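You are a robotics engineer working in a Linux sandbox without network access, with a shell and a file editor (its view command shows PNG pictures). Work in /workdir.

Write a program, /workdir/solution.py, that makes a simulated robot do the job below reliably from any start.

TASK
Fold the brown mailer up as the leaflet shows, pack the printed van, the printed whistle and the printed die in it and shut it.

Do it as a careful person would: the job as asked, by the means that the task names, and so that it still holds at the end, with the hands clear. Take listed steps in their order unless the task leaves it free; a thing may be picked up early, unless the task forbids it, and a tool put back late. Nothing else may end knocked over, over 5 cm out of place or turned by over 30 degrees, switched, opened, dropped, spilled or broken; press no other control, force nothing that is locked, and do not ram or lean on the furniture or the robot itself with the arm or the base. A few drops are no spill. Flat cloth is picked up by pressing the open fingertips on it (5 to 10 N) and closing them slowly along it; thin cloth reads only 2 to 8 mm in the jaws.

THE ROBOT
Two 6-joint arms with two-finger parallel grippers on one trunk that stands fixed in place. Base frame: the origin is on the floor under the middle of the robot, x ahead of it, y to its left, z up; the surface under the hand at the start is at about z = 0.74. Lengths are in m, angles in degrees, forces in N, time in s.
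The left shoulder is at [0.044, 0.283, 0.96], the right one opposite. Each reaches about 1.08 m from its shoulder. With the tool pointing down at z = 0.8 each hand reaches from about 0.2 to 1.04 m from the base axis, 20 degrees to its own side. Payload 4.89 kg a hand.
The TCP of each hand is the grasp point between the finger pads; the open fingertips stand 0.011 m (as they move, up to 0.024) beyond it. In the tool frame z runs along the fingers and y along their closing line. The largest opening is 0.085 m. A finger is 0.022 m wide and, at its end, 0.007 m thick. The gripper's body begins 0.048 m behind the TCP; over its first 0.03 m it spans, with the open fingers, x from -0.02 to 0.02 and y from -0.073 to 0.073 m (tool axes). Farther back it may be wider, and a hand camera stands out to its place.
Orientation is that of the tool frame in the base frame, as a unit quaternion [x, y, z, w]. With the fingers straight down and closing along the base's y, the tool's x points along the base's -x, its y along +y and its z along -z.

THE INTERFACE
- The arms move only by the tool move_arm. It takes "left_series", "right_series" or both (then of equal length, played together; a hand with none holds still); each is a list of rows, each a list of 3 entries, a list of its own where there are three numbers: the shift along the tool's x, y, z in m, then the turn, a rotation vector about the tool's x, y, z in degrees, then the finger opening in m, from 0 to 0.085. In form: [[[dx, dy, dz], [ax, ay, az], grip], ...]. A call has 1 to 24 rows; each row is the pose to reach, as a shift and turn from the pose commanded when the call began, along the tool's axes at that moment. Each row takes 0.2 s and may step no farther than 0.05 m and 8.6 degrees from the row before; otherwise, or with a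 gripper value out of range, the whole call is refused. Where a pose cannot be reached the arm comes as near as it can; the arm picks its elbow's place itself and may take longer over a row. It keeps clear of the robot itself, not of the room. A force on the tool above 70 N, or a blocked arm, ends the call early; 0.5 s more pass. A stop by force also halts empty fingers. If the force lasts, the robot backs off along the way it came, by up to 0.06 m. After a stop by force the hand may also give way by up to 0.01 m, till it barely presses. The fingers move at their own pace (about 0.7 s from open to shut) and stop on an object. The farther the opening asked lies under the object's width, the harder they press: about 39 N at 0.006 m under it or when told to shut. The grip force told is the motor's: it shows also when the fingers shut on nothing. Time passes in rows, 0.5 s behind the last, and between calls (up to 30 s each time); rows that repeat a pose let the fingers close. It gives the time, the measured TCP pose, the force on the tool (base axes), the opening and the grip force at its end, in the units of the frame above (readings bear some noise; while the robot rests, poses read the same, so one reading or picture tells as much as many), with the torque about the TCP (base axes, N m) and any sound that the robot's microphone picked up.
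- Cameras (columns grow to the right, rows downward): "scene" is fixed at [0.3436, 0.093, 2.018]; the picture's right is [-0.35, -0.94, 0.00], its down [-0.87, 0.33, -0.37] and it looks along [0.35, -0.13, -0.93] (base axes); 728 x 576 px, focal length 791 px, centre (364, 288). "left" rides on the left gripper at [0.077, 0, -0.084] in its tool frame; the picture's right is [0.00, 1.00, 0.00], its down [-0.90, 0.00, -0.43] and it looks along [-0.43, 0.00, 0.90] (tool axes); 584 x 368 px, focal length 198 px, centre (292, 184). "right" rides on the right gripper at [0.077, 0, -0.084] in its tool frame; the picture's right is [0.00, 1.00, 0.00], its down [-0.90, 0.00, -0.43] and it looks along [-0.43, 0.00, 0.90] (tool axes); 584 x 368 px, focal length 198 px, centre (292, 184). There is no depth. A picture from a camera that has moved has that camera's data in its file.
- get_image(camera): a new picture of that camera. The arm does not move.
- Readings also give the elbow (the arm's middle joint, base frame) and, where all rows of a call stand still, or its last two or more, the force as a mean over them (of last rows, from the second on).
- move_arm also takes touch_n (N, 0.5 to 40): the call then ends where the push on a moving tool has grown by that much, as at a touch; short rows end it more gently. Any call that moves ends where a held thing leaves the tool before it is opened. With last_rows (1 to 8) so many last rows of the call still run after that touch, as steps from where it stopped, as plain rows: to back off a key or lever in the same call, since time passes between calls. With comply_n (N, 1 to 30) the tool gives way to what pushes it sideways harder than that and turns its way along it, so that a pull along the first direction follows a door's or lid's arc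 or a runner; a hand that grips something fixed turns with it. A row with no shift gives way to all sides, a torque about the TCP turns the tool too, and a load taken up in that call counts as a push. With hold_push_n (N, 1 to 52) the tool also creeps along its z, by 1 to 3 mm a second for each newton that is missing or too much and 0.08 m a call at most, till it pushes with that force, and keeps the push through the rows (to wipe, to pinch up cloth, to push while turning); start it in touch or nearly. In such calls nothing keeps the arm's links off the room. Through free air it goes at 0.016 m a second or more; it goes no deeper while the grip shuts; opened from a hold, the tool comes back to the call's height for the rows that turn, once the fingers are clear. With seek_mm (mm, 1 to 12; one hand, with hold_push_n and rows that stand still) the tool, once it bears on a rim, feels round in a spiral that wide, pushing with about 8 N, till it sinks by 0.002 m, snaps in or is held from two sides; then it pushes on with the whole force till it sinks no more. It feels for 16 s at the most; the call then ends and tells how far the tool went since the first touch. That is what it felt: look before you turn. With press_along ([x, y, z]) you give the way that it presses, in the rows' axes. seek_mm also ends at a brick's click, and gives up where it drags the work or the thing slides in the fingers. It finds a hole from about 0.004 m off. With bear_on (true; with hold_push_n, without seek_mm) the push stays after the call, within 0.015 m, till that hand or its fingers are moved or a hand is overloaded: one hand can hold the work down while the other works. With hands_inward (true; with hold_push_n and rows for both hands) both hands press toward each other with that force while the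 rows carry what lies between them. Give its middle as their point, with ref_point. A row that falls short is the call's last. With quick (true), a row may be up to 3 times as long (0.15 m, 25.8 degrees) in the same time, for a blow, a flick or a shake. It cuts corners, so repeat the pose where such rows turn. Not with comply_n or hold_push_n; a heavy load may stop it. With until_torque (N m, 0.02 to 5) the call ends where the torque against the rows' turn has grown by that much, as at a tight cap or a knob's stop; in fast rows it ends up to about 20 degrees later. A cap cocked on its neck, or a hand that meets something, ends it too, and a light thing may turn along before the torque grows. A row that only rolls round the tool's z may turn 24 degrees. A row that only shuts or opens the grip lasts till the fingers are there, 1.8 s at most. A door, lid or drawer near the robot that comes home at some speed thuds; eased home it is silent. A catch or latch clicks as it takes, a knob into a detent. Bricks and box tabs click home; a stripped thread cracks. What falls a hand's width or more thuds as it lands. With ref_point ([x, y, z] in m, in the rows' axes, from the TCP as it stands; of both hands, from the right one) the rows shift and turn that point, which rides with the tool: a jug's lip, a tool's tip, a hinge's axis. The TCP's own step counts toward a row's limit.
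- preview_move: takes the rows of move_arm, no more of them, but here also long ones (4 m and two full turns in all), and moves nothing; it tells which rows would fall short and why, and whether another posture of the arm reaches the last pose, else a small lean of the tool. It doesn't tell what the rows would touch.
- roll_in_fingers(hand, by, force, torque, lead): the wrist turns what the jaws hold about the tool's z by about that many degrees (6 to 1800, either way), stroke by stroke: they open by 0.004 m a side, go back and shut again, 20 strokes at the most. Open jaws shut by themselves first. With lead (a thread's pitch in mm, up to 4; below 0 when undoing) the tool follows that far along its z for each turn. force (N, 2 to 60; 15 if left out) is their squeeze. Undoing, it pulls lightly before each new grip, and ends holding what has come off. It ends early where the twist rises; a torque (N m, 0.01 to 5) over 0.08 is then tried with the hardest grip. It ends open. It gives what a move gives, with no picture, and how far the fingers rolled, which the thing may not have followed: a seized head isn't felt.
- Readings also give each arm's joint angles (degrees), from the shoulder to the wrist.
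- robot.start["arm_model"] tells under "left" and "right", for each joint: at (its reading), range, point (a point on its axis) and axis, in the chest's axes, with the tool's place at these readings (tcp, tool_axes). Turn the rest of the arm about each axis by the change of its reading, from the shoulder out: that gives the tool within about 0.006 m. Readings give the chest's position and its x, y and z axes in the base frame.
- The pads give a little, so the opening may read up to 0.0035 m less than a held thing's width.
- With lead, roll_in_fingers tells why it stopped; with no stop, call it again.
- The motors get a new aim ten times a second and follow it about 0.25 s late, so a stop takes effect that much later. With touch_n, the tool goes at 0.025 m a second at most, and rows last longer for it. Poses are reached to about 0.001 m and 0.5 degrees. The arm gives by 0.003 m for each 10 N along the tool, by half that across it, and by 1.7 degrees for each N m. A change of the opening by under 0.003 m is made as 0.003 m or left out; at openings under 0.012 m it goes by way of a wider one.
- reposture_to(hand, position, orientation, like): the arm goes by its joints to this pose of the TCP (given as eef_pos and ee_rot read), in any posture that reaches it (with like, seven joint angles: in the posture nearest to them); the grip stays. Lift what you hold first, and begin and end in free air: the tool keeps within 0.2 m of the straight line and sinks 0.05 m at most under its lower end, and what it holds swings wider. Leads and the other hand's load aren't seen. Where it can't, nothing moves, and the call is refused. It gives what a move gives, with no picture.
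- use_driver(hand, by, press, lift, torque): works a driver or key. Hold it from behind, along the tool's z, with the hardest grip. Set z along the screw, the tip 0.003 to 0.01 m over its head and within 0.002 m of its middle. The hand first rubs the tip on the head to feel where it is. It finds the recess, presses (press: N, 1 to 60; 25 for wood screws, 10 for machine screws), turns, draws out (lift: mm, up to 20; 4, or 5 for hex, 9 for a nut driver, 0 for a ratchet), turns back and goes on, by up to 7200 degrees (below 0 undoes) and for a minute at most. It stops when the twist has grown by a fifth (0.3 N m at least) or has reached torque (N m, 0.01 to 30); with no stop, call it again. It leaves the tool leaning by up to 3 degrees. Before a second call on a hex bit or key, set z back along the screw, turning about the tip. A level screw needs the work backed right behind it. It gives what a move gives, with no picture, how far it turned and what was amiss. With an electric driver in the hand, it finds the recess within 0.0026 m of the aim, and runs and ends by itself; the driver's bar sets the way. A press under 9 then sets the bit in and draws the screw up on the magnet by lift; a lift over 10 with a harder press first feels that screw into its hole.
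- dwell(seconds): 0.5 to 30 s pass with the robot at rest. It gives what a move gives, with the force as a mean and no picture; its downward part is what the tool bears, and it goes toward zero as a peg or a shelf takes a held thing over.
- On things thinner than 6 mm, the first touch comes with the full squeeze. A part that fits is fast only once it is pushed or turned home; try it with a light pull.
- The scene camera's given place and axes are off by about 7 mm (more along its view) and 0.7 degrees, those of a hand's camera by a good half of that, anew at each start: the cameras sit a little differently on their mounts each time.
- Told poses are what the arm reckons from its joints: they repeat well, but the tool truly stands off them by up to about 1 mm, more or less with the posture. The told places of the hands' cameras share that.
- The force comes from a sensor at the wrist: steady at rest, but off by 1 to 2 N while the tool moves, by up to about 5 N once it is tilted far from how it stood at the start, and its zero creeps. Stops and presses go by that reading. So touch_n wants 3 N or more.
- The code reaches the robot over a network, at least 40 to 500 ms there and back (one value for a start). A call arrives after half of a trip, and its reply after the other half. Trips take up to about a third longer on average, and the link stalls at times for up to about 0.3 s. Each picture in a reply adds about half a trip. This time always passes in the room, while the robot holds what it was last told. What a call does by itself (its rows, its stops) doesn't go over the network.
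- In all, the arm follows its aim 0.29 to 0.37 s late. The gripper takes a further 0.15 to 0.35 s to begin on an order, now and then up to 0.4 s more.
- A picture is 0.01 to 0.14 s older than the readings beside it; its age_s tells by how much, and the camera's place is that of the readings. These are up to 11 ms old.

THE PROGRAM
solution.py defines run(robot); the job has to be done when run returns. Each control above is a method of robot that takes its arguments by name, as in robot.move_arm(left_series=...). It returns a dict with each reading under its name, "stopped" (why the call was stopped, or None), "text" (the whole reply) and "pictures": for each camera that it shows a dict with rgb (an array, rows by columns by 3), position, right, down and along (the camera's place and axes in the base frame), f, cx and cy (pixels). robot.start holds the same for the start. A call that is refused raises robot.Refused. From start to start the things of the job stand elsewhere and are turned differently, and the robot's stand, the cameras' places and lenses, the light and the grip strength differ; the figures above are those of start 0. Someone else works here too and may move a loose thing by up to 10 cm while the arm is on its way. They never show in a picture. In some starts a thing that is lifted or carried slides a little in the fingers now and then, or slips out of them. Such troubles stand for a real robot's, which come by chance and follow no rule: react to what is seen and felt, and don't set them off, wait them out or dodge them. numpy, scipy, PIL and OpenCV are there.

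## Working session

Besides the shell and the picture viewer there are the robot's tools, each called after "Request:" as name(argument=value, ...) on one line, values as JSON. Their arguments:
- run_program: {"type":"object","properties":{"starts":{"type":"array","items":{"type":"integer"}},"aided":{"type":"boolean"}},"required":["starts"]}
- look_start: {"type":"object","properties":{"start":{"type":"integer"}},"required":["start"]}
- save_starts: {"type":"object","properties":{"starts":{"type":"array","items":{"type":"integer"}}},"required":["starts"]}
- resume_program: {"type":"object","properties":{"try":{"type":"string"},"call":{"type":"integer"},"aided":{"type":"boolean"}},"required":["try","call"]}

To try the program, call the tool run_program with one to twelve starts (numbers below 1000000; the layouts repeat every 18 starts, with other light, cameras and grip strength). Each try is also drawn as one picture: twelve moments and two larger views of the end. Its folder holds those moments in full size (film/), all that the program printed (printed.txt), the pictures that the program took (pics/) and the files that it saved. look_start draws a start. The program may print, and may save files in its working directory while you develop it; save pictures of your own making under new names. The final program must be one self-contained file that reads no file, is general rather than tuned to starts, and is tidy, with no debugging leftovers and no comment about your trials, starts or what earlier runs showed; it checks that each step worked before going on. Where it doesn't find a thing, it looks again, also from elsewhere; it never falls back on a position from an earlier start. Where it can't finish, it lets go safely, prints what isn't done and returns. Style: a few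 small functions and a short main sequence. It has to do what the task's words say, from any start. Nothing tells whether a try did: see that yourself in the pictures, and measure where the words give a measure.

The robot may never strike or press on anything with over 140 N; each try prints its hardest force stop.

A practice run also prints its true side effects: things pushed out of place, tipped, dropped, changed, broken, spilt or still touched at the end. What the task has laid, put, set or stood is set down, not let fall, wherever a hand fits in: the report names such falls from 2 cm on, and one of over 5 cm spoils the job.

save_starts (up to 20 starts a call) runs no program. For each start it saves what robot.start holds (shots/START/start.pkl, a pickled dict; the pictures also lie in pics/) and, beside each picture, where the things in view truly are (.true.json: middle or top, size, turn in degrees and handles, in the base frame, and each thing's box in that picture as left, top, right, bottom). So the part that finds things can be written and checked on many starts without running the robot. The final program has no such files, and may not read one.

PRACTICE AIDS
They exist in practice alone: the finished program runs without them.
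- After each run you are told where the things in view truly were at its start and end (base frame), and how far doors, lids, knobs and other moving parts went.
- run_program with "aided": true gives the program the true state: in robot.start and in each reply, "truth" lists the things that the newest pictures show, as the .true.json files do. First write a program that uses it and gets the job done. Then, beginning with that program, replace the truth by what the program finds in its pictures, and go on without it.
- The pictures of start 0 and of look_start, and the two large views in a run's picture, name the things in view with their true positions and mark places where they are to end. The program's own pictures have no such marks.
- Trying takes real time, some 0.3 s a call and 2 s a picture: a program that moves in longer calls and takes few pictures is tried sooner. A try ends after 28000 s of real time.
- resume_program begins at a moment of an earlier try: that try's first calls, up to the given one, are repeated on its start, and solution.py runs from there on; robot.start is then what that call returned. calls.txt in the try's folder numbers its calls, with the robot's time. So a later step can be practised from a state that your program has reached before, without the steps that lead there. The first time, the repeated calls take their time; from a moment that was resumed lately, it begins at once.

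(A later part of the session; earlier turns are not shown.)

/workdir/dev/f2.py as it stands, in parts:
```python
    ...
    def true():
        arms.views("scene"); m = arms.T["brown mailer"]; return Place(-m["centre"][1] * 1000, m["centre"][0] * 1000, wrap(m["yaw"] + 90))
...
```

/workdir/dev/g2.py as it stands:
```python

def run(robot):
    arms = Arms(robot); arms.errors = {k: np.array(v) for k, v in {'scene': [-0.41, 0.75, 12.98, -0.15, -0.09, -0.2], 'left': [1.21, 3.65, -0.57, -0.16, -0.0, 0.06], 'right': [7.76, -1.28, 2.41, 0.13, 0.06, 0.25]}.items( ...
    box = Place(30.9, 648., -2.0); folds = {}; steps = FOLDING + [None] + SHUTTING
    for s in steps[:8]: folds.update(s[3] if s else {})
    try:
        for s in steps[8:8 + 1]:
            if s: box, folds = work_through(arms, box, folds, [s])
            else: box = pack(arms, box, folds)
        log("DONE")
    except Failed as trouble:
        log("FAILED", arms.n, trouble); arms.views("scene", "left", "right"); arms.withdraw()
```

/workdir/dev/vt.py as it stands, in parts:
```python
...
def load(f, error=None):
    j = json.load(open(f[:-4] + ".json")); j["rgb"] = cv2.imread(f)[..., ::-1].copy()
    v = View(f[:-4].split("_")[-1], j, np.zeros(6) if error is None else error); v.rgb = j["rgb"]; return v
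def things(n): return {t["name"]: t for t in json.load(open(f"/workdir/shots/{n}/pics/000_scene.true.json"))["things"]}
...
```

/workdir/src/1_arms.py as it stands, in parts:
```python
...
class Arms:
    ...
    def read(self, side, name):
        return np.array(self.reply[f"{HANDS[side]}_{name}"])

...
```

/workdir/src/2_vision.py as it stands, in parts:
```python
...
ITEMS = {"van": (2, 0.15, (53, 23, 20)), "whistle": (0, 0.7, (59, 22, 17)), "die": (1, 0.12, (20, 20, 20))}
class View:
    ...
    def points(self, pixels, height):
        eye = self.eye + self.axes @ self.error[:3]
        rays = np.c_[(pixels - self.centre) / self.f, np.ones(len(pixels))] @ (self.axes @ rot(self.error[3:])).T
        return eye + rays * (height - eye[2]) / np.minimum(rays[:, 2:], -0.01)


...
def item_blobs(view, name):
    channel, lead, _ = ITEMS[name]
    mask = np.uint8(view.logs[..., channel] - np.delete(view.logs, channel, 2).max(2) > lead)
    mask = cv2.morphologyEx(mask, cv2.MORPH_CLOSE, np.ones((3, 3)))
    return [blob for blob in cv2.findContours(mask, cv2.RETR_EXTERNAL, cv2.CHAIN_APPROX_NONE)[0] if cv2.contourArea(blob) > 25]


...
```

```bash
cd /workdir; cut -c1-220 runs/057_start110/log.txt | sed -n '/rolling the right/,$p' | head -120
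```

```text
== rolling the right wall over
[199] hold l [ 10. 645.   4. -14.   0.] e=[-0.1  0.1  7.4] F=[-1. -4. 18.] w=0.0 
[201] over r [ 99. 646.  50.  50.  -1.] e=[-0.1  0.7  3.6] F=[-1. -0.  8.] w=23.1 
      bw=81 fw=83 lbe=87 lfe=91 l=-7? rbe=90 rfe=91 riw=35 row=87 rwt=76 tf=-1? | 21 651 -1 tilt 0
   resumed after stopped in row 12 (right hand): the held thing left the tool
[205] rolled r [101. 646.  47.  50.  -1.] e=[2.1 0.6 0.2] F=[3. 0. 2.] w=22.4 
      bw=81 fw=83 lbe=87 lfe=91 l=-7 rbe=89 rfe=89 riw=92 row=89 rwt=78 tf=-1? | 25 651 0 tilt 0
[206] rolled l [ 84. 639.  23. -20.   0.] e=[-1.1 -0.1 -0.6] F=[-4.  0. -0.] w=0.0 
[215] worked l [ 94. 639.  26. -19.   0.] e=[-4.9  0.4 -3.6] F=[-13.   4.  -5.] w=0.0 
      bw=82 fw=83 lbe=87 lfe=91 l=-7 rbe=90 rfe=90 riw=110 row=90 rwt=70 tf=-1? | 29 651 0 tilt 1
    224 ['heard: click']
[226] pressed r [102. 647.  40.  51.  -1.] e=[ 3.8  1.6 11.4] F=[ 8. -5. 29.] w=27.9 
      bw=85 fw=88 lbe=87 lfe=90 l=-7 rbe=89 rfe=89 riw=89 row=90 rwt=92 tf=-1? | 27 651 0 tilt 1
[227] pressed l [ 92. 639.  19. -20.   0.] e=[-2.2 -0.  -2.8] F=[-7.  4. -5.] w=0.0 
[232] worked l [ 94. 639.  25. -20.   0.] e=[-4.3 -0.  -2. ] F=[-14.   3.  -2.] w=0.0 
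      bw=88 fw=88 lbe=87 lfe=90 l=-7 rbe=89 rfe=89 riw=85 row=90 rwt=95 tf=-1? | 28 650 0 tilt 1
[242] pressed r [102. 646.  38.  51.  -1.] e=[ 3.7  1.5 12.8] F=[ 9. -7. 32.] w=28.6 
      bw=88 fw=89 lbe=87 lfe=90 l=-7 rbe=89 rfe=89 riw=85 row=90 rwt=96 tf=-1? | 26 651 0 tilt 3
[243] pressed l [ 92. 639.  17. -20.   0.] e=[-1.8 -0.2 -2.7] F=[-7.  4. -6.] w=0.0 
   resumed after stopped in row 4 (right hand): the held thing left the tool;
   fits [0.9, 0.91, 0.88, 0.88, 0.69, 0.75]
[251] t=465.4 SEEN [ 21.3 651.7] -1.7 m=1.00 b=89 l=-8 t=0 rbe=87 lbe=93 f=90 rfe=86 lfe=85 ro=99 ri=86 rt=99
     true bw=88? fw=89? lbe=87 lfe=90 l=-7? rbe=89 rfe=89 riw=85 row=90 rwt=95 tf=-1 | 22 651 -2 tilt 0
== raising the left wall
[256] hold r [ 31. 644.   4.  14.  -0.] e=[-0.2  0.3  7.6] F=[ 1. -4. 18.] w=0.0 
[266] raised l [-170.  635.   47.    0.   -0.] e=[-2.1  0.6  2.4] F=[-7. -0.  6.] w=0.0 
      bw=88 fw=89 lbe=87 lfe=90 liw=44 lwt=11 l=-7 rbe=89? rfe=89? riw=86 row=90 rwt=94 tf=-1? | 22 652 -1 tilt 0
   fits [0.86, 0.86, 0.76, 0.77, 0.7, 0.7]
[275] t=513.5 SEEN [ 21.4 652.6] -1.8 m=1.00 b=90 l=-8 t=0 rbe=87 lbe=97 f=89 rfe=87 lfe=87 ro=98 ri=86 rt=100 lo=42 li=27
     true bw=88? fw=89? lbe=88 lfe=90 liw=21 low=44 lwt=1 l=-7? rbe=89? rfe=89? riw=86 row=90 rwt=94 tf=-1 | 22 652 -2 tilt 0
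== rolling the left wall over
[280] hold r [ 31. 646.   4.  14.  -0.] e=[-0.3  0.1  8.5] F=[ 0. -5. 18.] w=0.0 
[282] over l [-57. 650.  49. -50.   1.] e=[0.4 0.4 2.6] F=[-0.  2.  5.] w=22.4 
      bw=89 fw=89 lbe=89 lfe=90 liw=35 low=85 lwt=82 l=-7? rbe=89? rfe=89? riw=86 row=90 rwt=94 tf=-1? | 22 652 -1 tilt 0
[285] rolled l [-61. 650.  47. -50.   1.] e=[-3.7  0.8  0.5] F=[-11.   3.   1.] w=22.8 
      bw=89 fw=89 lbe=89 lfe=89 liw=71 low=89 lwt=92 l=-6 rbe=89? rfe=89? riw=86 row=90? rwt=94 tf=-1? | 15 651 -2 tilt 0
[286] rolled r [-41. 642.  23.  19.  -0.] e=[ 3.  -0.4 -0.6] F=[10.  0.  0.] w=0.0 
TROUBLE 296 the right hand found nothing to press on
   fits [0.87, 0.87, 0.84, 0.85, 0.67, 0.67]
[302] t=563.6 SEEN [ 18.5 654.3] -1.8 m=1.00 b=90 l=-8 t=0 rbe=87 lbe=80 f=89 rfe=85 lfe=80 ro=98 ri=86 rt=100 lo=91 li=90 lt=84
     true bw=89? fw=89 lbe=90 lfe=90 liw=103 low=90 lwt=76 l=-6? rbe=89? rfe=89? riw=86 row=90 rwt=94 tf=-1 | 19 653 -2 tilt 0
   fits [0.88, 0.88]
[306] t=569.1 SEEN [ 18.4 654.3] -1.8 m=1.00 b=90 l=-8 t=0 rbe=86 lbe=80 f=89 rfe=86 lfe=80 ro=98 ri=86 rt=99 lo=91 li=90 lt=84
     true bw=89? fw=89 lbe=90? lfe=90 liw=103 low=90 lwt=76 l=-6? rbe=89? rfe=89? riw=86 row=90 rwt=94 tf=-1 | 19 653 -2 tilt 0
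   inside? van []
   over van 110 (array([258. , 855.3,   0. ]), 83, 3.1) true 260 855 10 83 tilt 0
   over van 45 (array([257.7, 855.3,   0. ]), 82, 2.5) true 260 855 10 83 tilt 0
[315] gripped r [259. 855.   8.   0. -12.] e=[-1.1  0.3  0.8] F=[ 0. -0.  3.] w=23.1 
[317] carried r [ 41. 666.  24.  -0. -14.] e=[-0.3 -1.   0.1] F=[ 0. -0.  2.] w=22.8 
[318] down r [ 41. 666.  14.  -0. -14.] e=[0. 0. 0.] F=[-0. -0.  1.] w=22.4 stopped in row 1 (right hand): the force
   fits [0.89, 0.88]
[324] t=600.3 SEEN [ 18.4 654. ] -1.8 m=1.00 b=89 l=-7 t=-0 rbe=86 lbe=80 f=89 rfe=85 lfe=80 ro=98 ri=86 rt=100 lo=91 li=90 lt=84
     true bw=89? fw=89 lbe=90? lfe=90 liw=103 low=90 lwt=76 l=-6? rbe=89? rfe=89? riw=86 row=90 rwt=94 tf=-1 | 19 653 -2 tilt 0
   inside? van [[21.0, 17.0], [24.0, 16.0], [22.0, 17.0]]
   inside? whistle []
   over whistle 110 (array([257.7, 934.9,   0. ]), -46, 4.5) true 259 935 8 -44 tilt 0
   over whistle 45 (array([257.4, 934.9,   0. ]), -48, 3.7) true 259 935 8 -44 tilt 0
[333] gripped r [264. 941.   9.  -0. -12.] e=[-0.1  0.1  2.3] F=[ 0. -1.  1.] w=22.1 
[335] carried r [ -2. 678.  26.  -1. -14.] e=[ 0.7 -0.1  1.5] F=[ 1. -1.  1.] w=22.1 
[336] down r [ -2. 678.  16.  -1. -14.] e=[0. 0. 0.] F=[ 1. -0.  0.] w=22.1 stopped in row 1 (right hand): the force
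   fits [0.88, 0.88]
[342] t=632.7 SEEN [ 18.2 652.7] -1.6 m=1.00 b=90 l=-7 t=0 rbe=87 lbe=80 f=89 rfe=86 lfe=80 ro=98 ri=86 rt=100 lo=95 li=93 lt=95
     true bw=89? fw=89 lbe=90? lfe=90 liw=103 low=90 lwt=76 l=-6? rbe=89? rfe=89? riw=86 row=90 rwt=94 tf=-1 | 19 652 -1 tilt 0
   inside? van [[21.0, 17.0], [25.0, 16.0], [22.0, 17.0]]
   inside? whistle [[-24.0, 16.0], [-26.0, 13.0], [-21.0, 14.0]]
   inside? die []
   over die 110 (array([-272.5, 1004.5,    0. ]), -21, 2.4) true -273 1004 10 -19 tilt 0
   over die 45 (array([-272.2, 1005. ,    0. ]), -20, 2.7) true -273 1004 10 -19 tilt 0
[351] gripped l [-271. 1008.    6.   -0.  -12.] e=[0.7 0.4 0.2] F=[-1.  1.  2.] w=20.1 
[353] carried l [ 26. 628.  24.  -0.   0.] e=[ 0.4 -0.6  0.4] F=[-0.  1.  1.] w=20.1 
[354] down l [ 26. 628.  10.  -0.   0.] e=[0. 0. 0.] F=[0. 0. 2.] w=20.1 stopped in row 1 (left hand): the force 
   fits [0.91, 0.91]
[360] t=663.1 SEEN [ 18.1 652.8] -1.6 m=1.00 b=90 l=-8 t=0 rbe=86 lbe=80 f=89 rfe=84 lfe=80 ro=98 ri=86 rt=100 lo=91 li=96 lt=91
     true bw=89? fw=89 lbe=90? lfe=90 liw=102 low=90 lwt=77 l=-6 rbe=89? rfe=89? riw=86 row=90 rwt=94 tf=-1 | 19 652 -1 tilt 0
   inside? van [[21.0, 16.0], [25.0, 17.0], [21.0, 17.0]]
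   inside? whistle [[-24.0, 17.0], [-26.0, 14.0], [-22.0, 15.0]]
   inside? die [[5.0, -30.0]]
== folding the right wing
[362] pinched l [ 20. 706. 146.  -0.   0.] e=[ 0.4 -0.4  0.4] F=[-0. -0. -0.] w=2.7 
[364] top r [ 56. 693. 118.  28. -40.] e=[ 0.2 -0.8  0.2] F=[ 1. -5.  1.] w=0.0 
      bw=89 fw=89 lbe=90? lfe=90? liw=102 low=90? lwt=77 l=1 rbe=89? rfe=89? riw=86 rlw=172 row=90 rwt=94 | 19 656 -1 tilt 0
   fits [0.9, 0.9, 0.86, 0.87, 0.81, 0.81]
[371] t=692.9 SEEN [ 17.9 655.4] -2.0 m=1.00 b=90 l=1 t=-1 rbe=85 lbe=80 f=89 rfe=86 lfe=80 ro=98 ri=86 rt=100 lo=91 li=90 lt=84 rw=93
     true bw=89? fw=89 lbe=90? lfe=90? liw=102 low=90 lwt=77 l=1 rbe=89? rfe=89? riw=86 rlw=92 row=90 rwt=94 | 19 654 -2 tilt 0
== folding the left wing
[373] pinched r [ 19. 709. 147.   0.  -0.] e=[-0.7 -0.1  0.6] F=[-0. -0.  2.] w=2.7 
[375] top l [-18. 698. 118. -30. -38.] e=[-0.2 -0.8  0.1] F=[-2.  0. -1.] w=0.0 
      bw=89 fw=89 lbe=90? lfe=90? liw=102 llw=172 low=90 lwt=77 l=2 rbe=89? rfe=89? riw=86 rlw=92 row=90? rwt=94 | 20 657 -2 tilt 1
   fits [0.93, 0.93, 0.9, 0.9, 0.82, 0.81]
[382] t=724.6 SEEN [ 18.6 658.2] -2.1 m=1.00 b=90 l=1 t=-1 rbe=87 lbe=82 f=89 rfe=86 lfe=79 ro=98 ri=86 rt=99 lo=92 li=90 lt=91 rw=94 lw=96
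     true bw=89? fw=89 lbe=90? lfe=90? liw=102 llw=92 low=90 lwt=77 l=1 rbe=89? rfe=89? riw=86 rlw=92 row=90 rwt=94 | 19 657 -2 tilt 0
== folding the tuck flap
    384 ['heard: click']
[390] hold l [-63. 668.  59. -32.   1.] e=[-1.1  0.8  9.5] F=[-5. -0. 20.] w=0.0 
[392] pinched r [ 20. 710. 171.   0.   0.] e=[-0.3 -0.1  0.3] F=[-0. -0.  1.] w=2.7 
   fits [0.34, 0.25, 0.3, 0.23, 0.32, 0.22]
   fits [0.37, 0.26, 0.32, 0.2, 0.3, 0.23]
   fits [0.29, 0.21, 0.29, 0.16, 0.25, 0.21]
FAILED 408 the mailer is not to be seen in any shape that it should have
```

```bash
cd /workdir; ls runs/057_start110 runs/057_start110/film; python dev/tx.py 057_start110 382 400; cat dev/res.py dev/sum.py dev/tx.py dev/st.py dev/g1x.py
```

```text
runs/057_start110:
calls.txt
film
film.png
log.txt
pics
printed.txt
solution.py
texts.txt

runs/057_start110/film:
00_0s.png
01_66s.png
02_128s.png
03_205s.png
04_337s.png
05_420s.png
06_465s.png
07_564s.png
08_663s.png
09_725s.png
10_773s.png
11_789s.png
383 t=731.7 | l [-61.9 666.4  74.8] F[-0.   1.2 -0.6] w0 | r [204.9 559.3 170.4] F[-0.5 -0.3  0.8] w0
384 t=733.3 | l [-62.  667.   60.5] F[-1.2  1.5  1.1] w0 | r [204.9 559.2 170.5] F[-0.6 -0.7  1. ] w0 heard: click stopped in row 1 (left hand): the force on the tool changed by as much
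385 t=734.6 | l [-62.2 667.1  60.1] F[-1.   0.   9.8] w0 | r [204.8 559.  170.6] F[-0.7 -0.9  0.7] w0
386 t=735.9 | l [-62.  667.2  59.9] F[-1.4 -2.3 17.9] w0 | r [204.8 558.8 170.7] F[-0.7 -0.9  0.9] w0
387 t=737.2 | l [-62.  667.3  59.9] F[-1.4 -2.1 17.7] w0 | r [204.8 558.8 170.7] F[-0.4 -0.7  0.7] w0
388 t=738.6 | l [-63.1 667.8  58.7] F[-4.  -0.8 17.7] w0 | r [204.8 558.9 170.7] F[-0.6 -0.6  0.8] w0
389 t=739.9 | l [-63.1 667.8  58.7] F[-3.8 -0.6 17.7] w0 | r [204.8 558.9 170.7] F[-0.7 -0.7  0.9] w0
390 t=741.2 | l [-63.1 667.8  58.6] F[-5.4 -0.4 20.4] w0 | r [204.8 558.8 170.7] F[-0.6 -0.8  0.9] w0
391 t=746.5 | l [-61.8 666.6  49.9] F[-0.7  1.1  0. ] w0 | r [ 20.3 709.6 171.1] F[-0.1  0.1  0.7] w20
392 t=749.0 | l [-61.9 666.6  50. ] F[-0.7  1.1  0.1] w0 | r [ 20.3 709.6 171.2] F[-0.5 -0.1  1. ] w3
393 t=754.0 | l [-61.9 666.6  50. ] F[-0.6  0.6 -0.2] w0 | r [ 22.3 756.3 141.1] F[-0.1 -3.3  0.9] w3
394 t=761.0 | l [-61.9 666.6  49.9] F[-0.8  1.1  0.1] w0 | r [142.3 636.8 227.8] F[-0.8 -1.2  1.3] w8
395 t=763.1 | l [-61.8 666.6  50. ] F[-1.   1.   0.1] w0 | r [186.9 622.2 235.4] F[-0.5 -0.2  1. ] w0
396 t=764.2 | l [-61.8 666.2  71.3] F[-0.7  1.1 -0.1] w0 | r [186.9 622.2 235.4] F[-0.4 -0.2  1.2] w0
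397 t=766.4 | l [-174.3  574.7  170.8] F[-0.4  0.8 -0.5] w0 | r [205.1 561.5 169.7] F[-0.6 -0.3  0.4] w0
"""res.py RUN CALL FIRST_STEP [LAST_STEP]: writes dev/g2.py, which goes on from that call of that run with that step"""
import sys, glob, re
run, call, first = sys.argv[1], int(sys.argv[2]), int(sys.argv[3]); last = int(sys.argv[4]) if len(sys.argv) > 4 else 99
L = open(glob.glob(f"/workdir/runs/{run}*/log.txt")[0]).read().split("\n")
errors = ([l for l in L if l.startswith("   errors")] or [l for d in sorted(glob.glob("/workdir/runs/*_" + glob.glob(f"/workdir/runs/{run}*")[0].split("_")[-1])) for l in open(d + "/log.txt").read().split("\n") if l.startswith("   errors")])[-1][10:]
seen = [m for m in (re.match(r"\[(\d+)\] t=\S+ SEEN \[\s*(\S+)\s+(\S+?)\s*\] (\S+)", l) for l in L) if m and int(m[1]) <= call][-1]
open("/workdir/dev/g2.py", "w").write(f'''
def run(robot):
    arms = Arms(robot); arms.errors = {{k: np.array(v) for k, v in {errors}.items()}}
    box = Place({seen[2]}, {seen[3]}, {seen[4]}); folds = {{}}; steps = FOLDING + [None] + SHUTTING
    for s in steps[:{first}]: folds.update(s[3] if s else {{}})
    try:
        for s in steps[{first}:{last} + 1]:
            if s: box, folds = work_through(arms, box, folds, [s])
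            else: box = pack(arms, box, folds)
        log("DONE")
    except Failed as trouble:
        log("FAILED", arms.n, trouble); arms.views("scene", "left", "right"); arms.withdraw()
''')
"""sum.py first_run [last]: the unusual lines of each run's log"""
import sys, glob, re
lo = int(sys.argv[1]); hi = int(sys.argv[2]) if len(sys.argv) > 2 else 9999
for d in sorted(glob.glob("/workdir/runs/*")):
    n = int(d.split("/")[-1].split("_")[0])
    if not lo <= n <= hi: continue
    try: L = open(d + "/log.txt").read().split("\n")
    except OSError: print(d.split("/")[-1], "no log:", open(d + "/printed.txt").read()[-300:]); continue
    steps = [l[3:] for l in L if l.startswith("== ")]; again = [s for k, s in enumerate(steps) if k and s == steps[k - 1]]
    fits = [eval(l.split("fits")[1].replace("np.float64", "")) for l in L if l.startswith("   fits")]
    print(d.split("/")[-1], "DONE" if "DONE" in L else "NOT DONE", "slides", sum(" slid r" in l for l in L), "parks", sum(l.startswith("park") for l in L), "grips", sum("gripped" in l for l in L),
          "rolls", sum(" rolled " in l for l in L), "clicks", sum("click" in l and "heard" in l for l in L), "again", again, "min fit", min([max(f) for f in fits] + [9]))
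    for l in L:
        if re.search("TROUBLE|FAILED|thud|crack", l): print("    ", l[:200])
    print("    ", [l for l in L if l.startswith("     true")][-1:][0][9:170] if any(l.startswith("     true") for l in L) else [l for l in L if "SEEN" in l][-1][:200], open(d + "/printed.txt").read()[-300:].strip())
"""tx.py run first last [hand] : compact table of the replies"""
import sys, re, glob, numpy as np
from scipy.spatial.transform import Rotation as Rot
t = open(glob.glob(f"/workdir/runs/{sys.argv[1]}*/texts.txt")[0]).read(); np.set_printoptions(suppress=True, precision=1, linewidth=200)
for blk in re.split(r"\n(?=\d+ )", t):
    n = int(blk.split()[0])
    if not int(sys.argv[2]) <= n <= int(sys.argv[3]): continue
    g = lambda k: np.array(eval(re.search(k + r": (.*)", blk).group(1))); out = f"{n} t={g('clock')}"
    for h in sys.argv[4:] or ("left", "right"):
        R = Rot.from_quat(g(h + "_ee_rot")).as_matrix(); w = g(h + "_grip_width") * 1000; p = g(h + "_eef_pos") * 1000 + R[:, 2] * (57.15 * np.sqrt(1 - (w / 114.3 - 0.106) ** 2) - 32.6); f = g(h + "_wrist_force")
        out += f" | {h[0]} {np.array([-p[1], p[0], p[2] - 740])} F{np.array([-f[1], f[0], f[2]])} w{w:.0f}"
    print(out, *[l[:70] for l in blk.split("\n") if "stopped" in l or "heard" in l])
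def st(arms, side, tag, look=True):
    m = arms.measured(side, arms.aim[side][6]); F = arms.force(side); w = arms.gap(side); g = arms.read(side, "gripper_force"); n = arms.n; why = (arms.reply["stopped"] or "")[:30]; k = HANDS[side]; F2 = arms.force(-side)
    if look: arms.views("scene")
    R = tool_axes(m[3:5], m[5]); edge = m[:3] - side * w / 2 * -R[:, 1]
    log(tag, np.round(BOX.seen_from(side).local(edge)[[0, 2]], 1), F.round(), F2.round(), f"w={w:.1f}", " ".join(f"{arms.T[q]['now']:.0f}" + "?" * (arms.T[q]["n"] <= n) for q in (k + " outer wall", k + " wall top", k + " inner wall", k + " back ear", k + " front ear", "back wall", "front wall") if q in arms.T), why)
BOX = Place(30.5, 647.6, -2.0)
def run(robot):
    arms = Arms(robot); side = -1; box = BOX.seen_from(side)
    def astride(x, z, gap, lean=50):
        return box.way((x + gap / 2 * cos(lean), -6, z - gap / 2 * sin(lean)), (lean, 0), 0, gap)
    try:
        hold_floor(arms, box, x=-30, spin=-30)
        arms.go(side, box.way((200, -10, 110), (30, 0)), astride(165, 62, 32), rest=2)
        for p in ((128, 62, 32), (114, 67, 32), (100, 73, 32), (90, 74, 32), (78, 75, 32), (72, 70, 32), (67, 66, 32)):
            arms.go(side, astride(*p), step=15, rest=1); st(arms, side, p); log("      ", state(arms, 0)[-22:])
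        arms.views("left", "right")
    except Failed as e:
        log("FAILED", e); st(arms, side, "failed")
```

```bash
cd /workdir; python dev/tx.py 057_start110 283 298; for r in 113 115 117; do echo; echo $r; grep -n "TROUBLE\|== roll\|rolled\|click" runs/057_start$r/log.txt | cut -c1-150; done
```

```text
284 t=535.1 | l [-56.9 649.6  48.5] F[-1.   2.4  3.7] w23 | r [-15.7 641.9  75.8] F[ 0.3 -0.5  1.6] w0
285 t=539.8 | l [-61.5 649.8  47.1] F[-11.1   2.6   1.3] w23 | r [-40.8 642.3  22.9] F[10.1  0.2  0.2] w0
287 t=541.7 | l [-60.1 649.8  48.5] F[-8.9  2.9  0. ] w26 | r [-41.5 642.3  23.4] F[ 8.3 -0.4  0.4] w0
288 t=543.0 | l [-60.4 649.9  48.2] F[-9.6  3.3 -0.8] w27 | r [-42.3 642.2  23.3] F[ 9.  -1.3  1.1] w0
289 t=544.3 | l [-60.5 649.7  48.1] F[-10.    2.9  -1.1] w27 | r [-44.3 642.4  23.3] F[ 9.2 -0.4  1.8] w0
290 t=545.6 | l [-60.4 649.8  48.1] F[-9.7  3.4 -1.1] w27 | r [-45.7 642.5  23.3] F[ 8.5 -0.8  1.8] w0
291 t=546.9 | l [-60.1 649.8  48.1] F[-8.8  3.3 -1. ] w26 | r [-47.3 642.5  23.5] F[ 8.3 -1.2  2. ] w0
292 t=548.3 | l [-59.1 649.7  48.6] F[-6.7  3.5 -0.7] w26 | r [-50.  642.6  23.4] F[ 5.9 -0.7  1.6] w0
293 t=549.6 | l [-60.3 649.9  48.3] F[-9.5  3.3 -0.6] w26 | r [-51.2 642.8  23.3] F[ 9.8 -1.2  1.6] w0
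294 t=550.9 | l [-60.6 650.   48.4] F[-10.2   3.8  -0.9] w26 | r [-51.6 643.   23.2] F[10.4 -1.6  1.7] w0
295 t=552.2 | l [-61.1 650.   48.7] F[-11.2   2.6   0.8] w26 | r [-52.1 642.5  23.6] F[11.3 -0.1  0.8] w0
296 t=553.5 | l [-61.7 650.1  48.6] F[-12.9   3.2   0. ] w27 | r [-52.9 643.1  23. ] F[12.8 -1.1  0.9] w0
297 t=556.8 | l [-56.5 649.2  48.2] F[-0.8  2.4  0. ] w26 | r [ -4.  642.  161.8] F[-1.4 -1.1  1.3] w10
298 t=559.7 | l [-150.9  651.8  126.4] F[-0.1  2.5 -0.4] w36 | r [ -4.2 641.9 161.7] F[-1.4 -1.2  1.1] w10

113
107:== rolling the right wall over
111:[234] rolled r [107. 645.  47.  50.  -2.] e=[3.  0.3 0.4] F=[10.  1.  3.] w=22.8 
113:[235] rolled l [ 87. 639.  23. -19.   1.] e=[-2.6  0.1 -0.8] F=[-8. -0.  0.] w=0.0 
116:    251 ['heard: click']
117:TROUBLE 259 the right hand found nothing to press on
128:== rolling the left wall over
133:[299] rolled l [-44. 648.  47. -49.   1.] e=[-3.6  0.6  0.7] F=[-10.   0.   2.] w=23.3 
135:[300] rolled r [-22. 642.  23.  19.  -0.] e=[ 3.1  0.5 -0.4] F=[12.  1.  1.] w=0.0 
147:    333 ['heard: click']

115
55:TROUBLE 105 the right hand found nothing to press on
120:== rolling the right wall over
125:[278] rolled r [ 98. 695.  47.  50.   1.] e=[ 0.3 -0.1  0.6] F=[3. 0. 2.] w=22.4 
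127:[279] rolled l [ 84. 689.  22. -20.  -0.] e=[ 0.2 -0.  -1.1] F=[-3.  1.  0.] w=0.0 
130:    293 ['heard: click']
151:== rolling the left wall over
155:[357] rolled l [-61. 694.  47. -49.  -1.] e=[-4.2  0.3  0.5] F=[-12.   0.   2.] w=22.7 
157:[358] rolled r [-39. 688.  23.  19.   0.] e=[ 3.3  0.3 -0.8] F=[12.  1.  0.] w=0.0 
158:TROUBLE 368 the right hand found nothing to press on
212:    453 ['heard: click']

117
115:== rolling the right wall over
120:[250] rolled r [102. 646.  48.  50.  -1.] e=[ 0.4 -0.2  0.3] F=[ 2. -0. -1.] w=22.5 
122:[251] rolled l [ 87. 641.  22. -20.   0.] e=[-0.2  0.1 -1.8] F=[-2.  0. -0.] w=0.0 
136:    294 ['heard: click']
156:== rolling the left wall over
160:[355] rolled l [-58. 660.  47. -49.   4.] e=[-4.2  0.6  0.2] F=[-10.   2.   1.] w=22.9 
162:[356] rolled r [-36. 652.  22.  19.  -1.] e=[ 3.7 -0.8 -1.5] F=[11. -2. -1.] w=0.0 
163:TROUBLE 366 the right hand found nothing to press on
218:    454 ['heard: click']
```

```bash
cd /workdir; cut -c1-200 runs/057_start113/log.txt | sed -n '107,200p'; python dev/tx.py 057_start113 236 260
```

```text
== rolling the right wall over
[229] hold l [ 15. 647.   4. -14.   0.] e=[0.1 0.2 7.7] F=[-1. -5. 19.] w=0.0 
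[231] over r [103. 645.  49.  50.  -2.] e=[-0.7  0.1  2.7] F=[ 2.  0. 10.] w=22.8 
      bw=83 fw=86 lbe=89 lfe=95 l=-8? rbe=91 rfe=93 riw=33 row=86 rwt=81 tf=-1? | 24 652 -2 tilt 0
[234] rolled r [107. 645.  47.  50.  -2.] e=[3.  0.3 0.4] F=[10.  1.  3.] w=22.8 
      bw=84 fw=86 lbe=89 lfe=95 l=-7 rbe=89 rfe=89 riw=78 row=89 rwt=87 tf=-1? | 31 651 -1 tilt 0
[235] rolled l [ 87. 639.  23. -19.   1.] e=[-2.6  0.1 -0.8] F=[-8. -0.  0.] w=0.0 
[245] worked l [ 99. 639.  25. -19.   1.] e=[-5.   0.6 -4.5] F=[-13.   1.  -6.] w=0.0 
      bw=84 fw=86 lbe=89 lfe=95 l=-7 rbe=90 rfe=90 riw=105 row=90 rwt=75 tf=-1? | 34 651 -1 tilt 1
    251 ['heard: click']
TROUBLE 259 the right hand found nothing to press on
   fits [0.9, 0.89, 0.87, 0.8, 0.77, 0.71]
[265] t=557.6 SEEN [ 39.5 651.4] -0.8 m=1.00 b=89 l=-7 t=0 rbe=85 lbe=95 f=91 rfe=100 lfe=83 ro=99 ri=90 rt=88
     true bw=84? fw=86? lbe=89 lfe=95 l=-7? rbe=89 rfe=89 riw=84 row=90 rwt=95 tf=-1? | 38 650 -1 tilt 0
== raising the left wall
[270] hold r [ 49. 645.   4.  14.  -0.] e=[0.1 0.2 7.6] F=[ 2. -4. 19.] w=0.0 
[279] raised l [-153.  632.   47.    0.   -0.] e=[-1.8  0.4  2.1] F=[-7. -2.  6.] w=0.0 
      bw=89 fw=89 lbe=89 lfe=95 liw=43 lwt=12 l=-6 rbe=89? rfe=89 riw=85 row=90 rwt=94 tf=-1? | 39 651 -1 tilt 0
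   fits [0.9, 0.89, 0.86, 0.86, 0.7, 0.7]
[288] t=608.7 SEEN [ 40.3 652.5] -0.6 m=1.00 b=90 l=-8 t=1 rbe=87 lbe=95 f=87 rfe=85 lfe=87 ro=99 ri=92 rt=92 lo=43 li=26
     true bw=89? fw=89? lbe=90 lfe=95 liw=21 low=44 lwt=1 l=-6? rbe=89? rfe=89 riw=85 row=90 rwt=94 tf=-1? | 39 651 -1 tilt 0
== rolling the left wall over
[293] hold r [ 50. 646.   4.  14.   0.] e=[-0.4 -0.   7.9] F=[ 2. -4. 19.] w=0.0 
[295] over l [-38. 647.  50. -50.   0.] e=[ 0.3 -0.   3.1] F=[-0. -1.  8.] w=23.3 
      bw=89 fw=89 lbe=90 lfe=95 liw=35 low=88 lwt=79 l=-6? rbe=89? rfe=89 riw=85 row=90 rwt=94 tf=-1? | 39 651 -1 tilt 0
   resumed after stopped in row 15 (left hand): the held thing left the tool;
[299] rolled l [-44. 648.  47. -49.   1.] e=[-3.6  0.6  0.7] F=[-10.   0.   2.] w=23.3 
      bw=89 fw=89 lbe=89 lfe=89 liw=62 low=89 lwt=98 l=-6 rbe=89? rfe=89? riw=85 row=90? rwt=94 tf=-1? | 32 652 -1 tilt 1
[300] rolled r [-22. 642.  23.  19.  -0.] e=[ 3.1  0.5 -0.4] F=[12.  1.  1.] w=0.0 
[304] worked r [-25. 642.  29.  19.  -0.] e=[ 2.4  0.5 -0.8] F=[10.  1. -1.] w=0.0 
      bw=89 fw=89 lbe=89 lfe=89 liw=82 low=89 lwt=84 l=-6 rbe=89? rfe=89? riw=85 row=90? rwt=94 tf=-1? | 33 652 -1 tilt 1
[312] pressed l [-41. 649.  40. -51.   1.] e=[-2.8  1.4 13.1] F=[-6. -4. 32.] w=28.8 
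      bw=89 fw=89 lbe=89 lfe=89 liw=84 low=89 lwt=83 l=-6 rbe=89? rfe=89? riw=85 row=90? rwt=94 tf=-1? | 34 652 -1 tilt 1
[313] pressed r [-24. 642.  25.  20.  -1.] e=[1.5 0.7 3.1] F=[7. 2. 5.] w=0.0 
   resumed after stopped in row 7 (left hand): the held thing left the tool; 
[321] worked r [-28. 642.  26.  19.  -0.] e=[ 2.8  1.  -1.4] F=[ 9.  3. -0.] w=0.0 
      bw=89 fw=89 lbe=89 lfe=89 liw=103 low=90 lwt=71 l=-6 rbe=89? rfe=89? riw=85 row=90? rwt=94 tf=-1? | 35 652 -1 tilt 1
[329] pressed l [-40. 649.  40. -51.   0.] e=[-1.8  2.  13.9] F=[-6. -5. 34.] w=29.3 
      bw=89 fw=89 lbe=89 lfe=89 liw=104 low=90 lwt=71 l=-6 rbe=89? rfe=89? riw=85 row=90? rwt=94 tf=-1? | 35 652 -1 tilt 2
[330] pressed r [-28. 641.  20.  20.  -1.] e=[1.8 0.  0.7] F=[6. 2. 3.] w=0.0 
    333 ['heard: click']
   resumed after stopped in row 3 (left hand): the held thing left the tool; 
[339] worked r [-33. 642.  22.  19.  -0.] e=[ 4.7  0.3 -3.6] F=[14.  2. -5.] w=0.0 
      bw=89 fw=89 lbe=90 lfe=90 liw=99 low=90 lwt=82 l=-6 rbe=89? rfe=89? riw=85 row=90? rwt=94 tf=-1? | 32 652 -1 tilt 2
[351] pressed l [-42. 650.  35. -51.  -0.] e=[-4.1  2.3 17.1] F=[-11.  -2.  40.] w=30.0 
      bw=89 fw=89 lbe=89 lfe=89 liw=85 low=90 lwt=96 l=-6 rbe=89? rfe=89? riw=85 row=90? rwt=94 tf=-1? | 34 652 -1 tilt 7
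[352] pressed r [-32. 641.  15.  19.  -0.] e=[ 2.  -0.8 -2.3] F=[ 8.  1. -5.] w=0.0 
[356] worked r [-32. 642.  23.  19.  -0.] e=[ 4.2  0.8 -0.7] F=[14.  0.  0.] w=0.0 
      bw=89 fw=89 lbe=89 lfe=89 liw=85 low=90 lwt=96 l=-6 rbe=89? rfe=89? riw=85 row=90? rwt=94 tf=-1? | 34 652 0 tilt 6
[367] pressed l [-39. 650.  34. -52.  -0.] e=[-1.4  2.1 19.2] F=[-6. -6. 44.] w=30.0 
      bw=89 fw=89 lbe=89 lfe=89 liw=85 low=90 lwt=96 l=-6 rbe=89? rfe=89? riw=85 row=90? rwt=94 tf=-1? | 37 651 -1 tilt 9
[368] pressed r [-29. 642.  14.  19.   0.] e=[ 2.6  0.3 -1.7] F=[10.  4. -4.] w=0.0 
   resumed after stopped in row 4 (left hand): the held thing left the tool; 
   fits [0.88, 0.87, 0.85, 0.87, 0.68, 0.67]
[376] t=753.0 SEEN [ 39.  653.7] 1.0 m=1.00 b=91 l=-7 t=0 rbe=79 lbe=84 f=87 rfe=80 lfe=83 ro=99 ri=92 rt=93 lo=91 li=90 lt=97
     true bw=89? fw=89 lbe=89 lfe=89 liw=85 low=90 lwt=95 l=-6 rbe=89? rfe=89? riw=85 row=90 rwt=94 tf=-1 | 38 652 1 tilt 0
   fits [0.86, 0.86]
[380] t=759.5 SEEN [ 38.9 653.8] 1.0 m=1.00 b=91 l=-8 t=1 rbe=87 lbe=84 f=89 rfe=94 lfe=82 ro=99 ri=94 rt=92 lo=91 li=90 lt=97
     true bw=89? fw=89 lbe=89? lfe=89? liw=85 low=90 lwt=95 l=-6 rbe=89? rfe=89? riw=85 row=90 rwt=94 tf=-1 | 38 652 1 tilt 0
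   inside? van []
   over van 110 (array([374.1, 776.2,   0. ]), -57, 2.4) true 373 774 10 -57 tilt 0
   over van 45 (array([374.1, 776.5,   0. ]), -57, 2.8) true 373 774 10 -57 tilt 0
[389] gripped r [370. 774.   8.  -3. -12.] e=[-0.5 -0.5  1.3] F=[ 0.  1. -1.] w=25.2 
[391] carried r [ 61. 666.  24.   0. -14.] e=[-0.1  0.   0.4] F=[-0.  1. -0.] w=25.2 
[392] down r [ 60. 666.  13.   0. -14.] e=[0. 0. 0.] F=[1. 1. 0.] w=25.2 stopped in row 1 (right hand): the force
   fits [0.88, 0.88]
[398] t=792.3 SEEN [ 38.7 653.9] 0.9 m=1.00 b=91 l=-7 t=0 rbe=79 lbe=84 f=88 rfe=80 lfe=82 ro=99 ri=93 rt=93 lo=90 li=90 lt=97
     true bw=89 fw=89 lbe=89? lfe=89? liw=85 low=90 lwt=94 l=-6 rbe=89? rfe=89? riw=85 row=90 rwt=94 tf=-1 | 38 652 1 tilt 0
   inside? van [[22.0, 16.0], [24.0, 16.0], [20.0, 16.0]]
   inside? whistle []
   over whistle 110 (array([284.6, 951.6,   0. ]), 50, 4.1) true 285 946 8 71 tilt 0
   over whistle 45 (array([283.8, 951.5,   0. ]), 54, 3.6) true 285 946 8 71 tilt 0
[407] gripped r [291. 946.   8.   0. -12.] e=[-1.   1.1  0.5] F=[1. 0. 2.] w=22.3 
[408] carried r [258. 893.  50.   0. -12.] e=[0. 0. 0.] F=[ 1.  1. -1.] w=12.7 stopped in row 9 (right hand): the held 
   fits [0.87, 0.87]
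[413] t=818.1 SEEN [ 38.6 653.7] 1.0 m=1.00 b=91 l=-7 t=0 rbe=79 lbe=84 f=88 rfe=85 lfe=82 ro=98 ri=92 rt=93 lo=98 li=89 lt=97
     true bw=89 fw=89 lbe=89? lfe=89? liw=85 low=90 lwt=94 l=-6 rbe=89? rfe=89? riw=85 row=90 rwt=94 tf=-1 | 38 652 1 tilt 0
   inside? van [[22.0, 16.0], [24.0, 16.0], [19.0, 17.0]]
   inside? whistle []
   over whistle 110 (array([269.9, 908.4,   0. ]), 22, 15.5) true 271 906 7 21 tilt 90
   over whistle 45 None true 271 906 7 21 tilt 90
   fits [0.87, 0.86]
[423] t=833.9 SEEN [ 38.6 653.9] 1.0 m=1.00 b=91 l=-7 t=0 rbe=79 lbe=85 f=88 rfe=79 lfe=83 ro=98 ri=93 rt=93 lo=98 li=90 lt=97
     true bw=89 fw=89 lbe=89? lfe=89? liw=85 low=90 lwt=94 l=-6 rbe=89? rfe=89? riw=85 row=90 rwt=94 tf=-1 | 38 652 1 tilt 0
   inside? van [[23.0, 16.0], [24.0, 16.0], [20.0, 16.0]]
   inside? whistle []
   over whistle 110 (array([269.9, 908.9,   0. ]), 20, 15.3) true 271 906 7 21 tilt 90
   over whistle 45 None true 271 906 7 21 tilt 90
   fits [0.87, 0.87]
[433] t=849.6 SEEN [ 38.7 654. ] 1.0 m=1.00 b=91 l=-7 t=0 rbe=85 lbe=85 f=87 rfe=80 lfe=82 ro=98 ri=92 rt=93 lo=98 li=89 lt=97
     true bw=89 fw=89 lbe=89? lfe=89? liw=85 low=90 lwt=94 l=-6 rbe=89? rfe=89? riw=85 row=90 rwt=94 tf=-1 | 38 652 1 tilt 0
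   inside? van [[22.0, 16.0], [24.0, 16.0], [20.0, 17.0]]
   inside? whistle []
   over whistle 110 (array([269.9, 909. ,   0. ]), 22, 14.2) true 271 906 7 21 tilt 90
236 t=511.9 | l [ 87.7 639.1  23.2] F[-7.1 -0.5  0.9] w0 | r [105.8 645.1  48.2] F[8.8 0.8 2.6] w26
237 t=513.5 | l [ 89.4 638.9  23.3] F[-7.8 -0.2  0.9] w0 | r [106.1 645.2  48.1] F[10.1  1.2  2.9] w26
238 t=515.0 | l [ 91.4 639.3  23.3] F[-8.3 -0.7  0.7] w0 | r [106.1 645.2  48.1] F[9.4 1.  2.8] w26
239 t=516.5 | l [ 93.1 639.3  23.4] F[-7.7 -1.8  0.9] w0 | r [106.1 645.5  48.2] F[9.6 2.3 2.6] w26
240 t=518.0 | l [ 95.8 639.1  23.5] F[-5.1 -0.4  0.5] w0 | r [105.2 645.1  48.2] F[7.3 1.  3. ] w26
241 t=519.5 | l [ 97.4 638.9  23.4] F[-8.8 -0.4  0.8] w0 | r [106.4 645.1  48.4] F[10.9  1.   2.8] w26
242 t=521.0 | l [ 98.1 638.9  23. ] F[-10.6  -0.3   0.8] w0 | r [107.  645.   48.6] F[12.2  0.9  2.3] w26
243 t=522.5 | l [ 98.6 639.   22.9] F[-11.4  -0.4   1.2] w0 | r [107.3 645.1  48.5] F[13.8  0.9  1.9] w27
244 t=524.0 | l [ 98.8 638.9  23.2] F[-12.2  -0.6   0.3] w0 | r [107.5 645.   48.9] F[13.9  1.1  3.1] w27
245 t=525.9 | l [ 99.1 639.1  25. ] F[-12.6   0.7  -5.8] w0 | r [107.7 645.3  50.7] F[14.5  0.3  8.6] w26
247 t=527.9 | l [ 99.3 638.9  22.3] F[-13.4  -0.6   3.2] w0 | r [108.2 645.2  47.8] F[15.6  1.9  0.6] w27
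248 t=529.6 | l [ 98.6 639.   22.4] F[-11.2  -0.8   3.6] w0 | r [107.4 645.1  48. ] F[13.6  2.2  0.3] w27
249 t=531.1 | l [ 97.8 638.9  22.4] F[-10.3  -0.8   3.3] w0 | r [106.7 645.   47.8] F[12.3  2.2  0.9] w26
250 t=532.6 | l [ 97.1 638.7  22.3] F[-8.6 -0.6  3.3] w0 | r [106.2 645.   47.8] F[10.7  2.8  0.6] w26
251 t=534.8 | l [ 96.5 639.   19.7] F[-8.8  1.1  0.4] w0 | r [106.2 645.   41.9] F[11.8 -2.  14.5] w27 heard: click
252 t=536.3 | l [ 96.5 638.8  18.6] F[-8.1  3.  -0.5] w0 | r [106.1 645.1  40.3] F[12.1 -5.1 26.6] w28
253 t=537.8 | l [ 96.6 638.8  18.5] F[-7.7  3.2 -6.8] w0 | r [106.3 645.2  39.8] F[11.3 -3.4 29.4] w28
254 t=539.3 | l [ 96.8 638.6  18.4] F[-7.4  2.6 -6.9] w0 | r [107.  645.8  38.7] F[11.3 -3.2 30.3] w28
255 t=540.8 | l [ 96.6 638.7  18.2] F[-7.9  2.9 -7.1] w0 | r [107.  646.   38.3] F[12.5 -2.8 32.1] w28
256 t=542.3 | l [ 96.9 638.3  18.1] F[-7.2  1.9 -7.2] w0 | r [107.6 646.3  37.2] F[13.8 -2.  31.3] w29
257 t=543.8 | l [ 96.9 638.3  18.2] F[-7.1  2.2 -7.3] w0 | r [107.6 646.3  37.2] F[14.  -1.8 31.7] w29
258 t=545.4 | l [ 96.8 638.6  17.8] F[-7.3  2.1 -7.6] w0 | r [107.9 646.7  36.2] F[15.9 -3.2 32.4] w29
259 t=546.9 | l [ 96.5 638.3  17.5] F[-9.   0.9 -7.9] w0 | r [108.3 646.6  33.1] F[15.5  0.3 27. ] w28
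260 t=550.2 | l [ 99.6 638.3  21.7] F[-1.  -0.7  0.4] w0 | r [214.5 643.2 119.8] F[2.2 1.  2.6] w38
```

```bash
cd /workdir; ls runs/057_start113/pics | sed -n '1,400p' | grep png | awk 'NR%1==0' | tr '\n' ' ' | cut -c1-3000; echo; sed -n '399,425p' runs/057_start113/calls.txt | cut -c1-120; cat dev/vt.py
```

```text
000_left.png 000_right.png 000_scene.png 002_scene.png 003_left.png 004_right.png 008_right.png 010_right.png 024_scene.png 025_left.png 026_right.png 030_right.png 032_right.png 046_scene.png 047_left.png 048_right.png 051_left.png 052_right.png 067_scene.png 068_left.png 069_right.png 071_left.png 072_right.png 083_scene.png 084_left.png 085_right.png 087_left.png 088_right.png 097_scene.png 098_left.png 099_right.png 101_left.png 102_right.png 111_scene.png 112_left.png 113_right.png 117_left.png 118_right.png 138_scene.png 141_scene.png 143_scene.png 150_scene.png 152_scene.png 158_scene.png 159_left.png 160_right.png 169_scene.png 173_scene.png 174_left.png 175_right.png 185_scene.png 192_scene.png 197_scene.png 198_left.png 199_right.png 209_scene.png 216_scene.png 221_scene.png 222_left.png 223_right.png 235_scene.png 236_left.png 237_right.png 252_scene.png 258_scene.png 259_left.png 260_right.png 268_scene.png 271_scene.png 282_scene.png 300_scene.png 301_left.png 302_right.png 318_scene.png 324_scene.png 325_left.png 326_right.png 334_scene.png 338_scene.png 343_scene.png 351_scene.png 360_scene.png 368_scene.png 378_scene.png 390_scene.png 395_scene.png 406_scene.png 412_scene.png 413_left.png 414_right.png 416_scene.png 417_left.png 418_right.png 421_right.png 423_right.png 434_scene.png 435_left.png 436_right.png 439_right.png 441_right.png 449_scene.png 450_left.png 451_right.png 454_right.png 456_right.png 459_scene.png 460_left.png 461_right.png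 464_right.png 466_right.png 469_scene.png 470_left.png 471_right.png 474_right.png 476_right.png 479_scene.png 480_left.png 481_right.png 484_right.png 486_right.png 489_scene.png 490_left.png 491_right.png 494_right.png 496_right.png 499_scene.png 500_left.png 501_right.png 504_right.png 506_right.png 509_scene.png 510_left.png 511_right.png 514_right.png 516_right.png 518_scene.png 519_left.png 520_right.png 

399 798.8 s move_arm
400 800.7 s move_arm
401 801.0 s get_image
402 802.6 s move_arm
403 802.8 s get_image
404 804.1 s move_arm
405 806.0 s move_arm
406 807.7 s move_arm
407 810.4 s move_arm
408 812.9 s move_arm
409 815.0 s move_arm
410 818.1 s move_arm
411 818.3 s get_image
412 818.6 s get_image
413 819.0 s get_image
414 824.4 s move_arm
415 826.3 s move_arm
416 826.5 s get_image
417 828.1 s move_arm
418 828.3 s get_image
419 830.6 s move_arm
420 833.9 s move_arm
421 834.1 s get_image
422 834.5 s get_image
423 834.8 s get_image
424 840.1 s move_arm
425 842.0 s move_arm
import sys, glob, json, time, pickle
exec(open("/workdir/src/1_arms.py").read()); exec(open("/workdir/src/2_vision.py").read())
np.set_printoptions(suppress=True, linewidth=200, precision=1)
def load(f, error=None):
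    j = json.load(open(f[:-4] + ".json")); j["rgb"] = cv2.imread(f)[..., ::-1].copy()
    v = View(f[:-4].split("_")[-1], j, np.zeros(6) if error is None else error); v.rgb = j["rgb"]; return v
def things(n): return {t["name"]: t for t in json.load(open(f"/workdir/shots/{n}/pics/000_scene.true.json"))["things"]}
def place(m): return Place(-m["centre"][1] * 1000, m["centre"][0] * 1000, wrap(m["yaw"] + 90))
def draw(views, zoom=2):
    out = []; spots, miss = fit_mailer.last; k = 0
    for v, (w, p, n) in zip(views, spots):
        im = cv2.resize(v.rgb, None, fx=zoom, fy=zoom, interpolation=cv2.INTER_CUBIC)
        for q, e in zip(p, miss[k:]): cv2.circle(im, tuple(np.int32((q + 0.5) * zoom)), 1, (255, 0, 0) if np.isnan(e) else (0, 255, 0) if abs(e) < 2 else (0, 0, 255), -1)
        k += len(p); out.append(im[..., ::-1])
    return out
```

```bash
cd /workdir; python - <<'E'
import cv2, numpy as np
ims=[cv2.imread(f"runs/057_start113/pics/{n}_right.png") for n in (439,441,454,456)]
ims=[cv2.resize(i[110:290,200:384],None,fx=2.5,fy=2.5,interpolation=cv2.INTER_CUBIC) for i in ims]
cv2.imwrite("v/w.png",np.hstack(ims))
E
```

```text
(no output)
```

View /workdir/v/w.png

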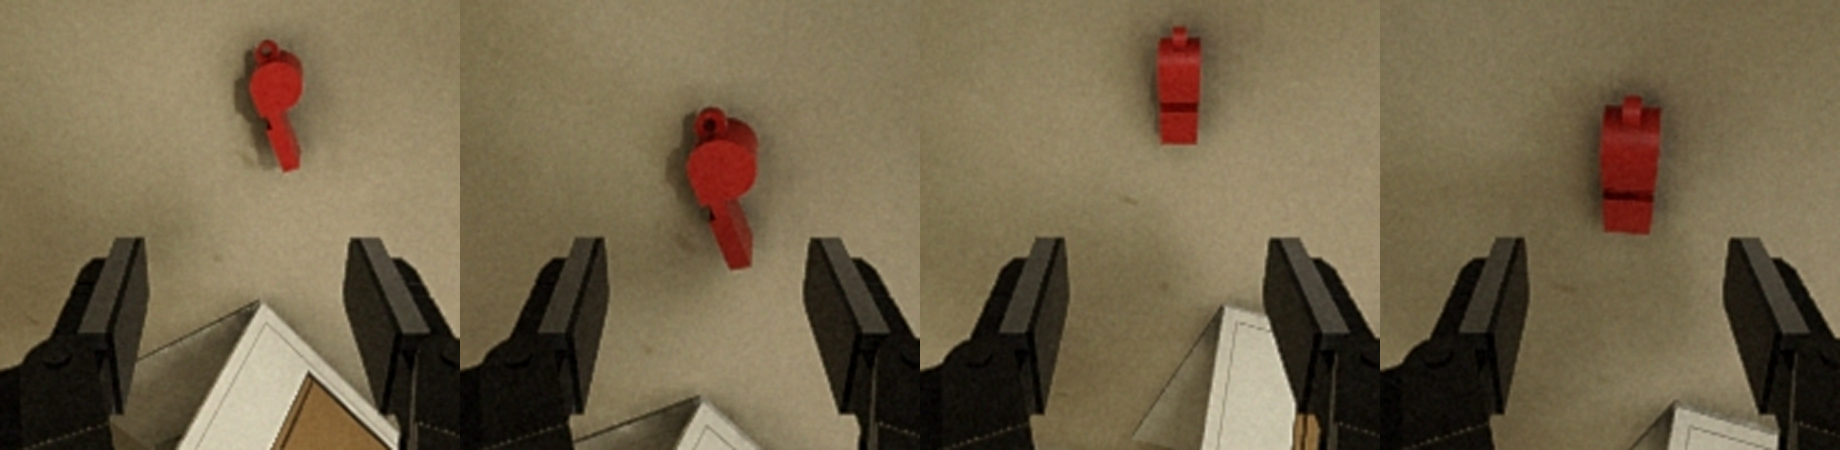

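```bash
cd /workdir; cat > /tmp/blobs.py <<'E'
exec(open("/workdir/dev/vt.py").read())
import os
def cands(view,name):
    (length,width,height)=ITEMS[name][2]; out=[]
    for blob in item_blobs(view,name):
        foot, top = (cv2.convexHull(np.float32(view.points(blob[:, 0], z)[:, :2])) for z in (3, height - 3))
        area, fp = cv2.intersectConvexConvex(foot, top)
        if area>100:
            (x,y),sides,turn=cv2.minAreaRect(fp)
            if -450<x<560 and 500<y<1150: out.append((round(x),round(y),round(max(sides)),round(min(sides))))
    return out
import collections
false=collections.defaultdict(list); true=collections.defaultdict(list)
for n in sorted(os.listdir("shots"),key=int):
    T=things(n)
    for cam in ("scene","left","right"):
        v=load(f"shots/{n}/pics/000_{cam}.png")
        for name in ITEMS:
            t=T.get("printed "+name)
            for c in cands(v,name):
                (true if t and np.hypot(c[0]+t["centre"][1]*1000,c[1]-t["centre"][0]*1000)<40 else false)[name].append((n,cam[0],*c))
print(len(os.listdir("shots")))
for k in ITEMS:
    a=np.array([t[4:] for t in true[k]]); print(k,len(a),a.min(0),a.max(0),"false",false[k][:30])
print(sorted(set(k for n in os.listdir("shots") for k in things(n) if "mailer" not in k)))
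for n in (454,456):
    print(cands(load(f"runs/057_start113/pics/{n}_right.png"),"whistle"))
E
python /tmp/blobs.py
```

```text
18
van 50 [29 19] [59 26] false [('0', 'r', -83, 537, 41, 16), ('1', 'r', -114, 513, 64, 47), ('7', 'r', -124, 549, 78, 38), ('8', 'r', -118, 508, 66, 44), ('11', 'r', -85, 552, 55, 26)]
whistle 50 [27 14] [57 26] false [('7', 's', -443, 869, 29, 7), ('10', 's', -441, 883, 27, 7), ('11', 's', -440, 809, 28, 8), ('15', 's', -439, 836, 28, 7), ('15', 's', -332, 777, 12, 12)]
die 46 [16 13] [24 21] false []
['nozzle', 'nozzle holder', 'printed die', 'printed van', 'printed whistle', 'silicone sock']
[(268, 904, 48, 17)]
[(268, 903, 45, 17)]
```

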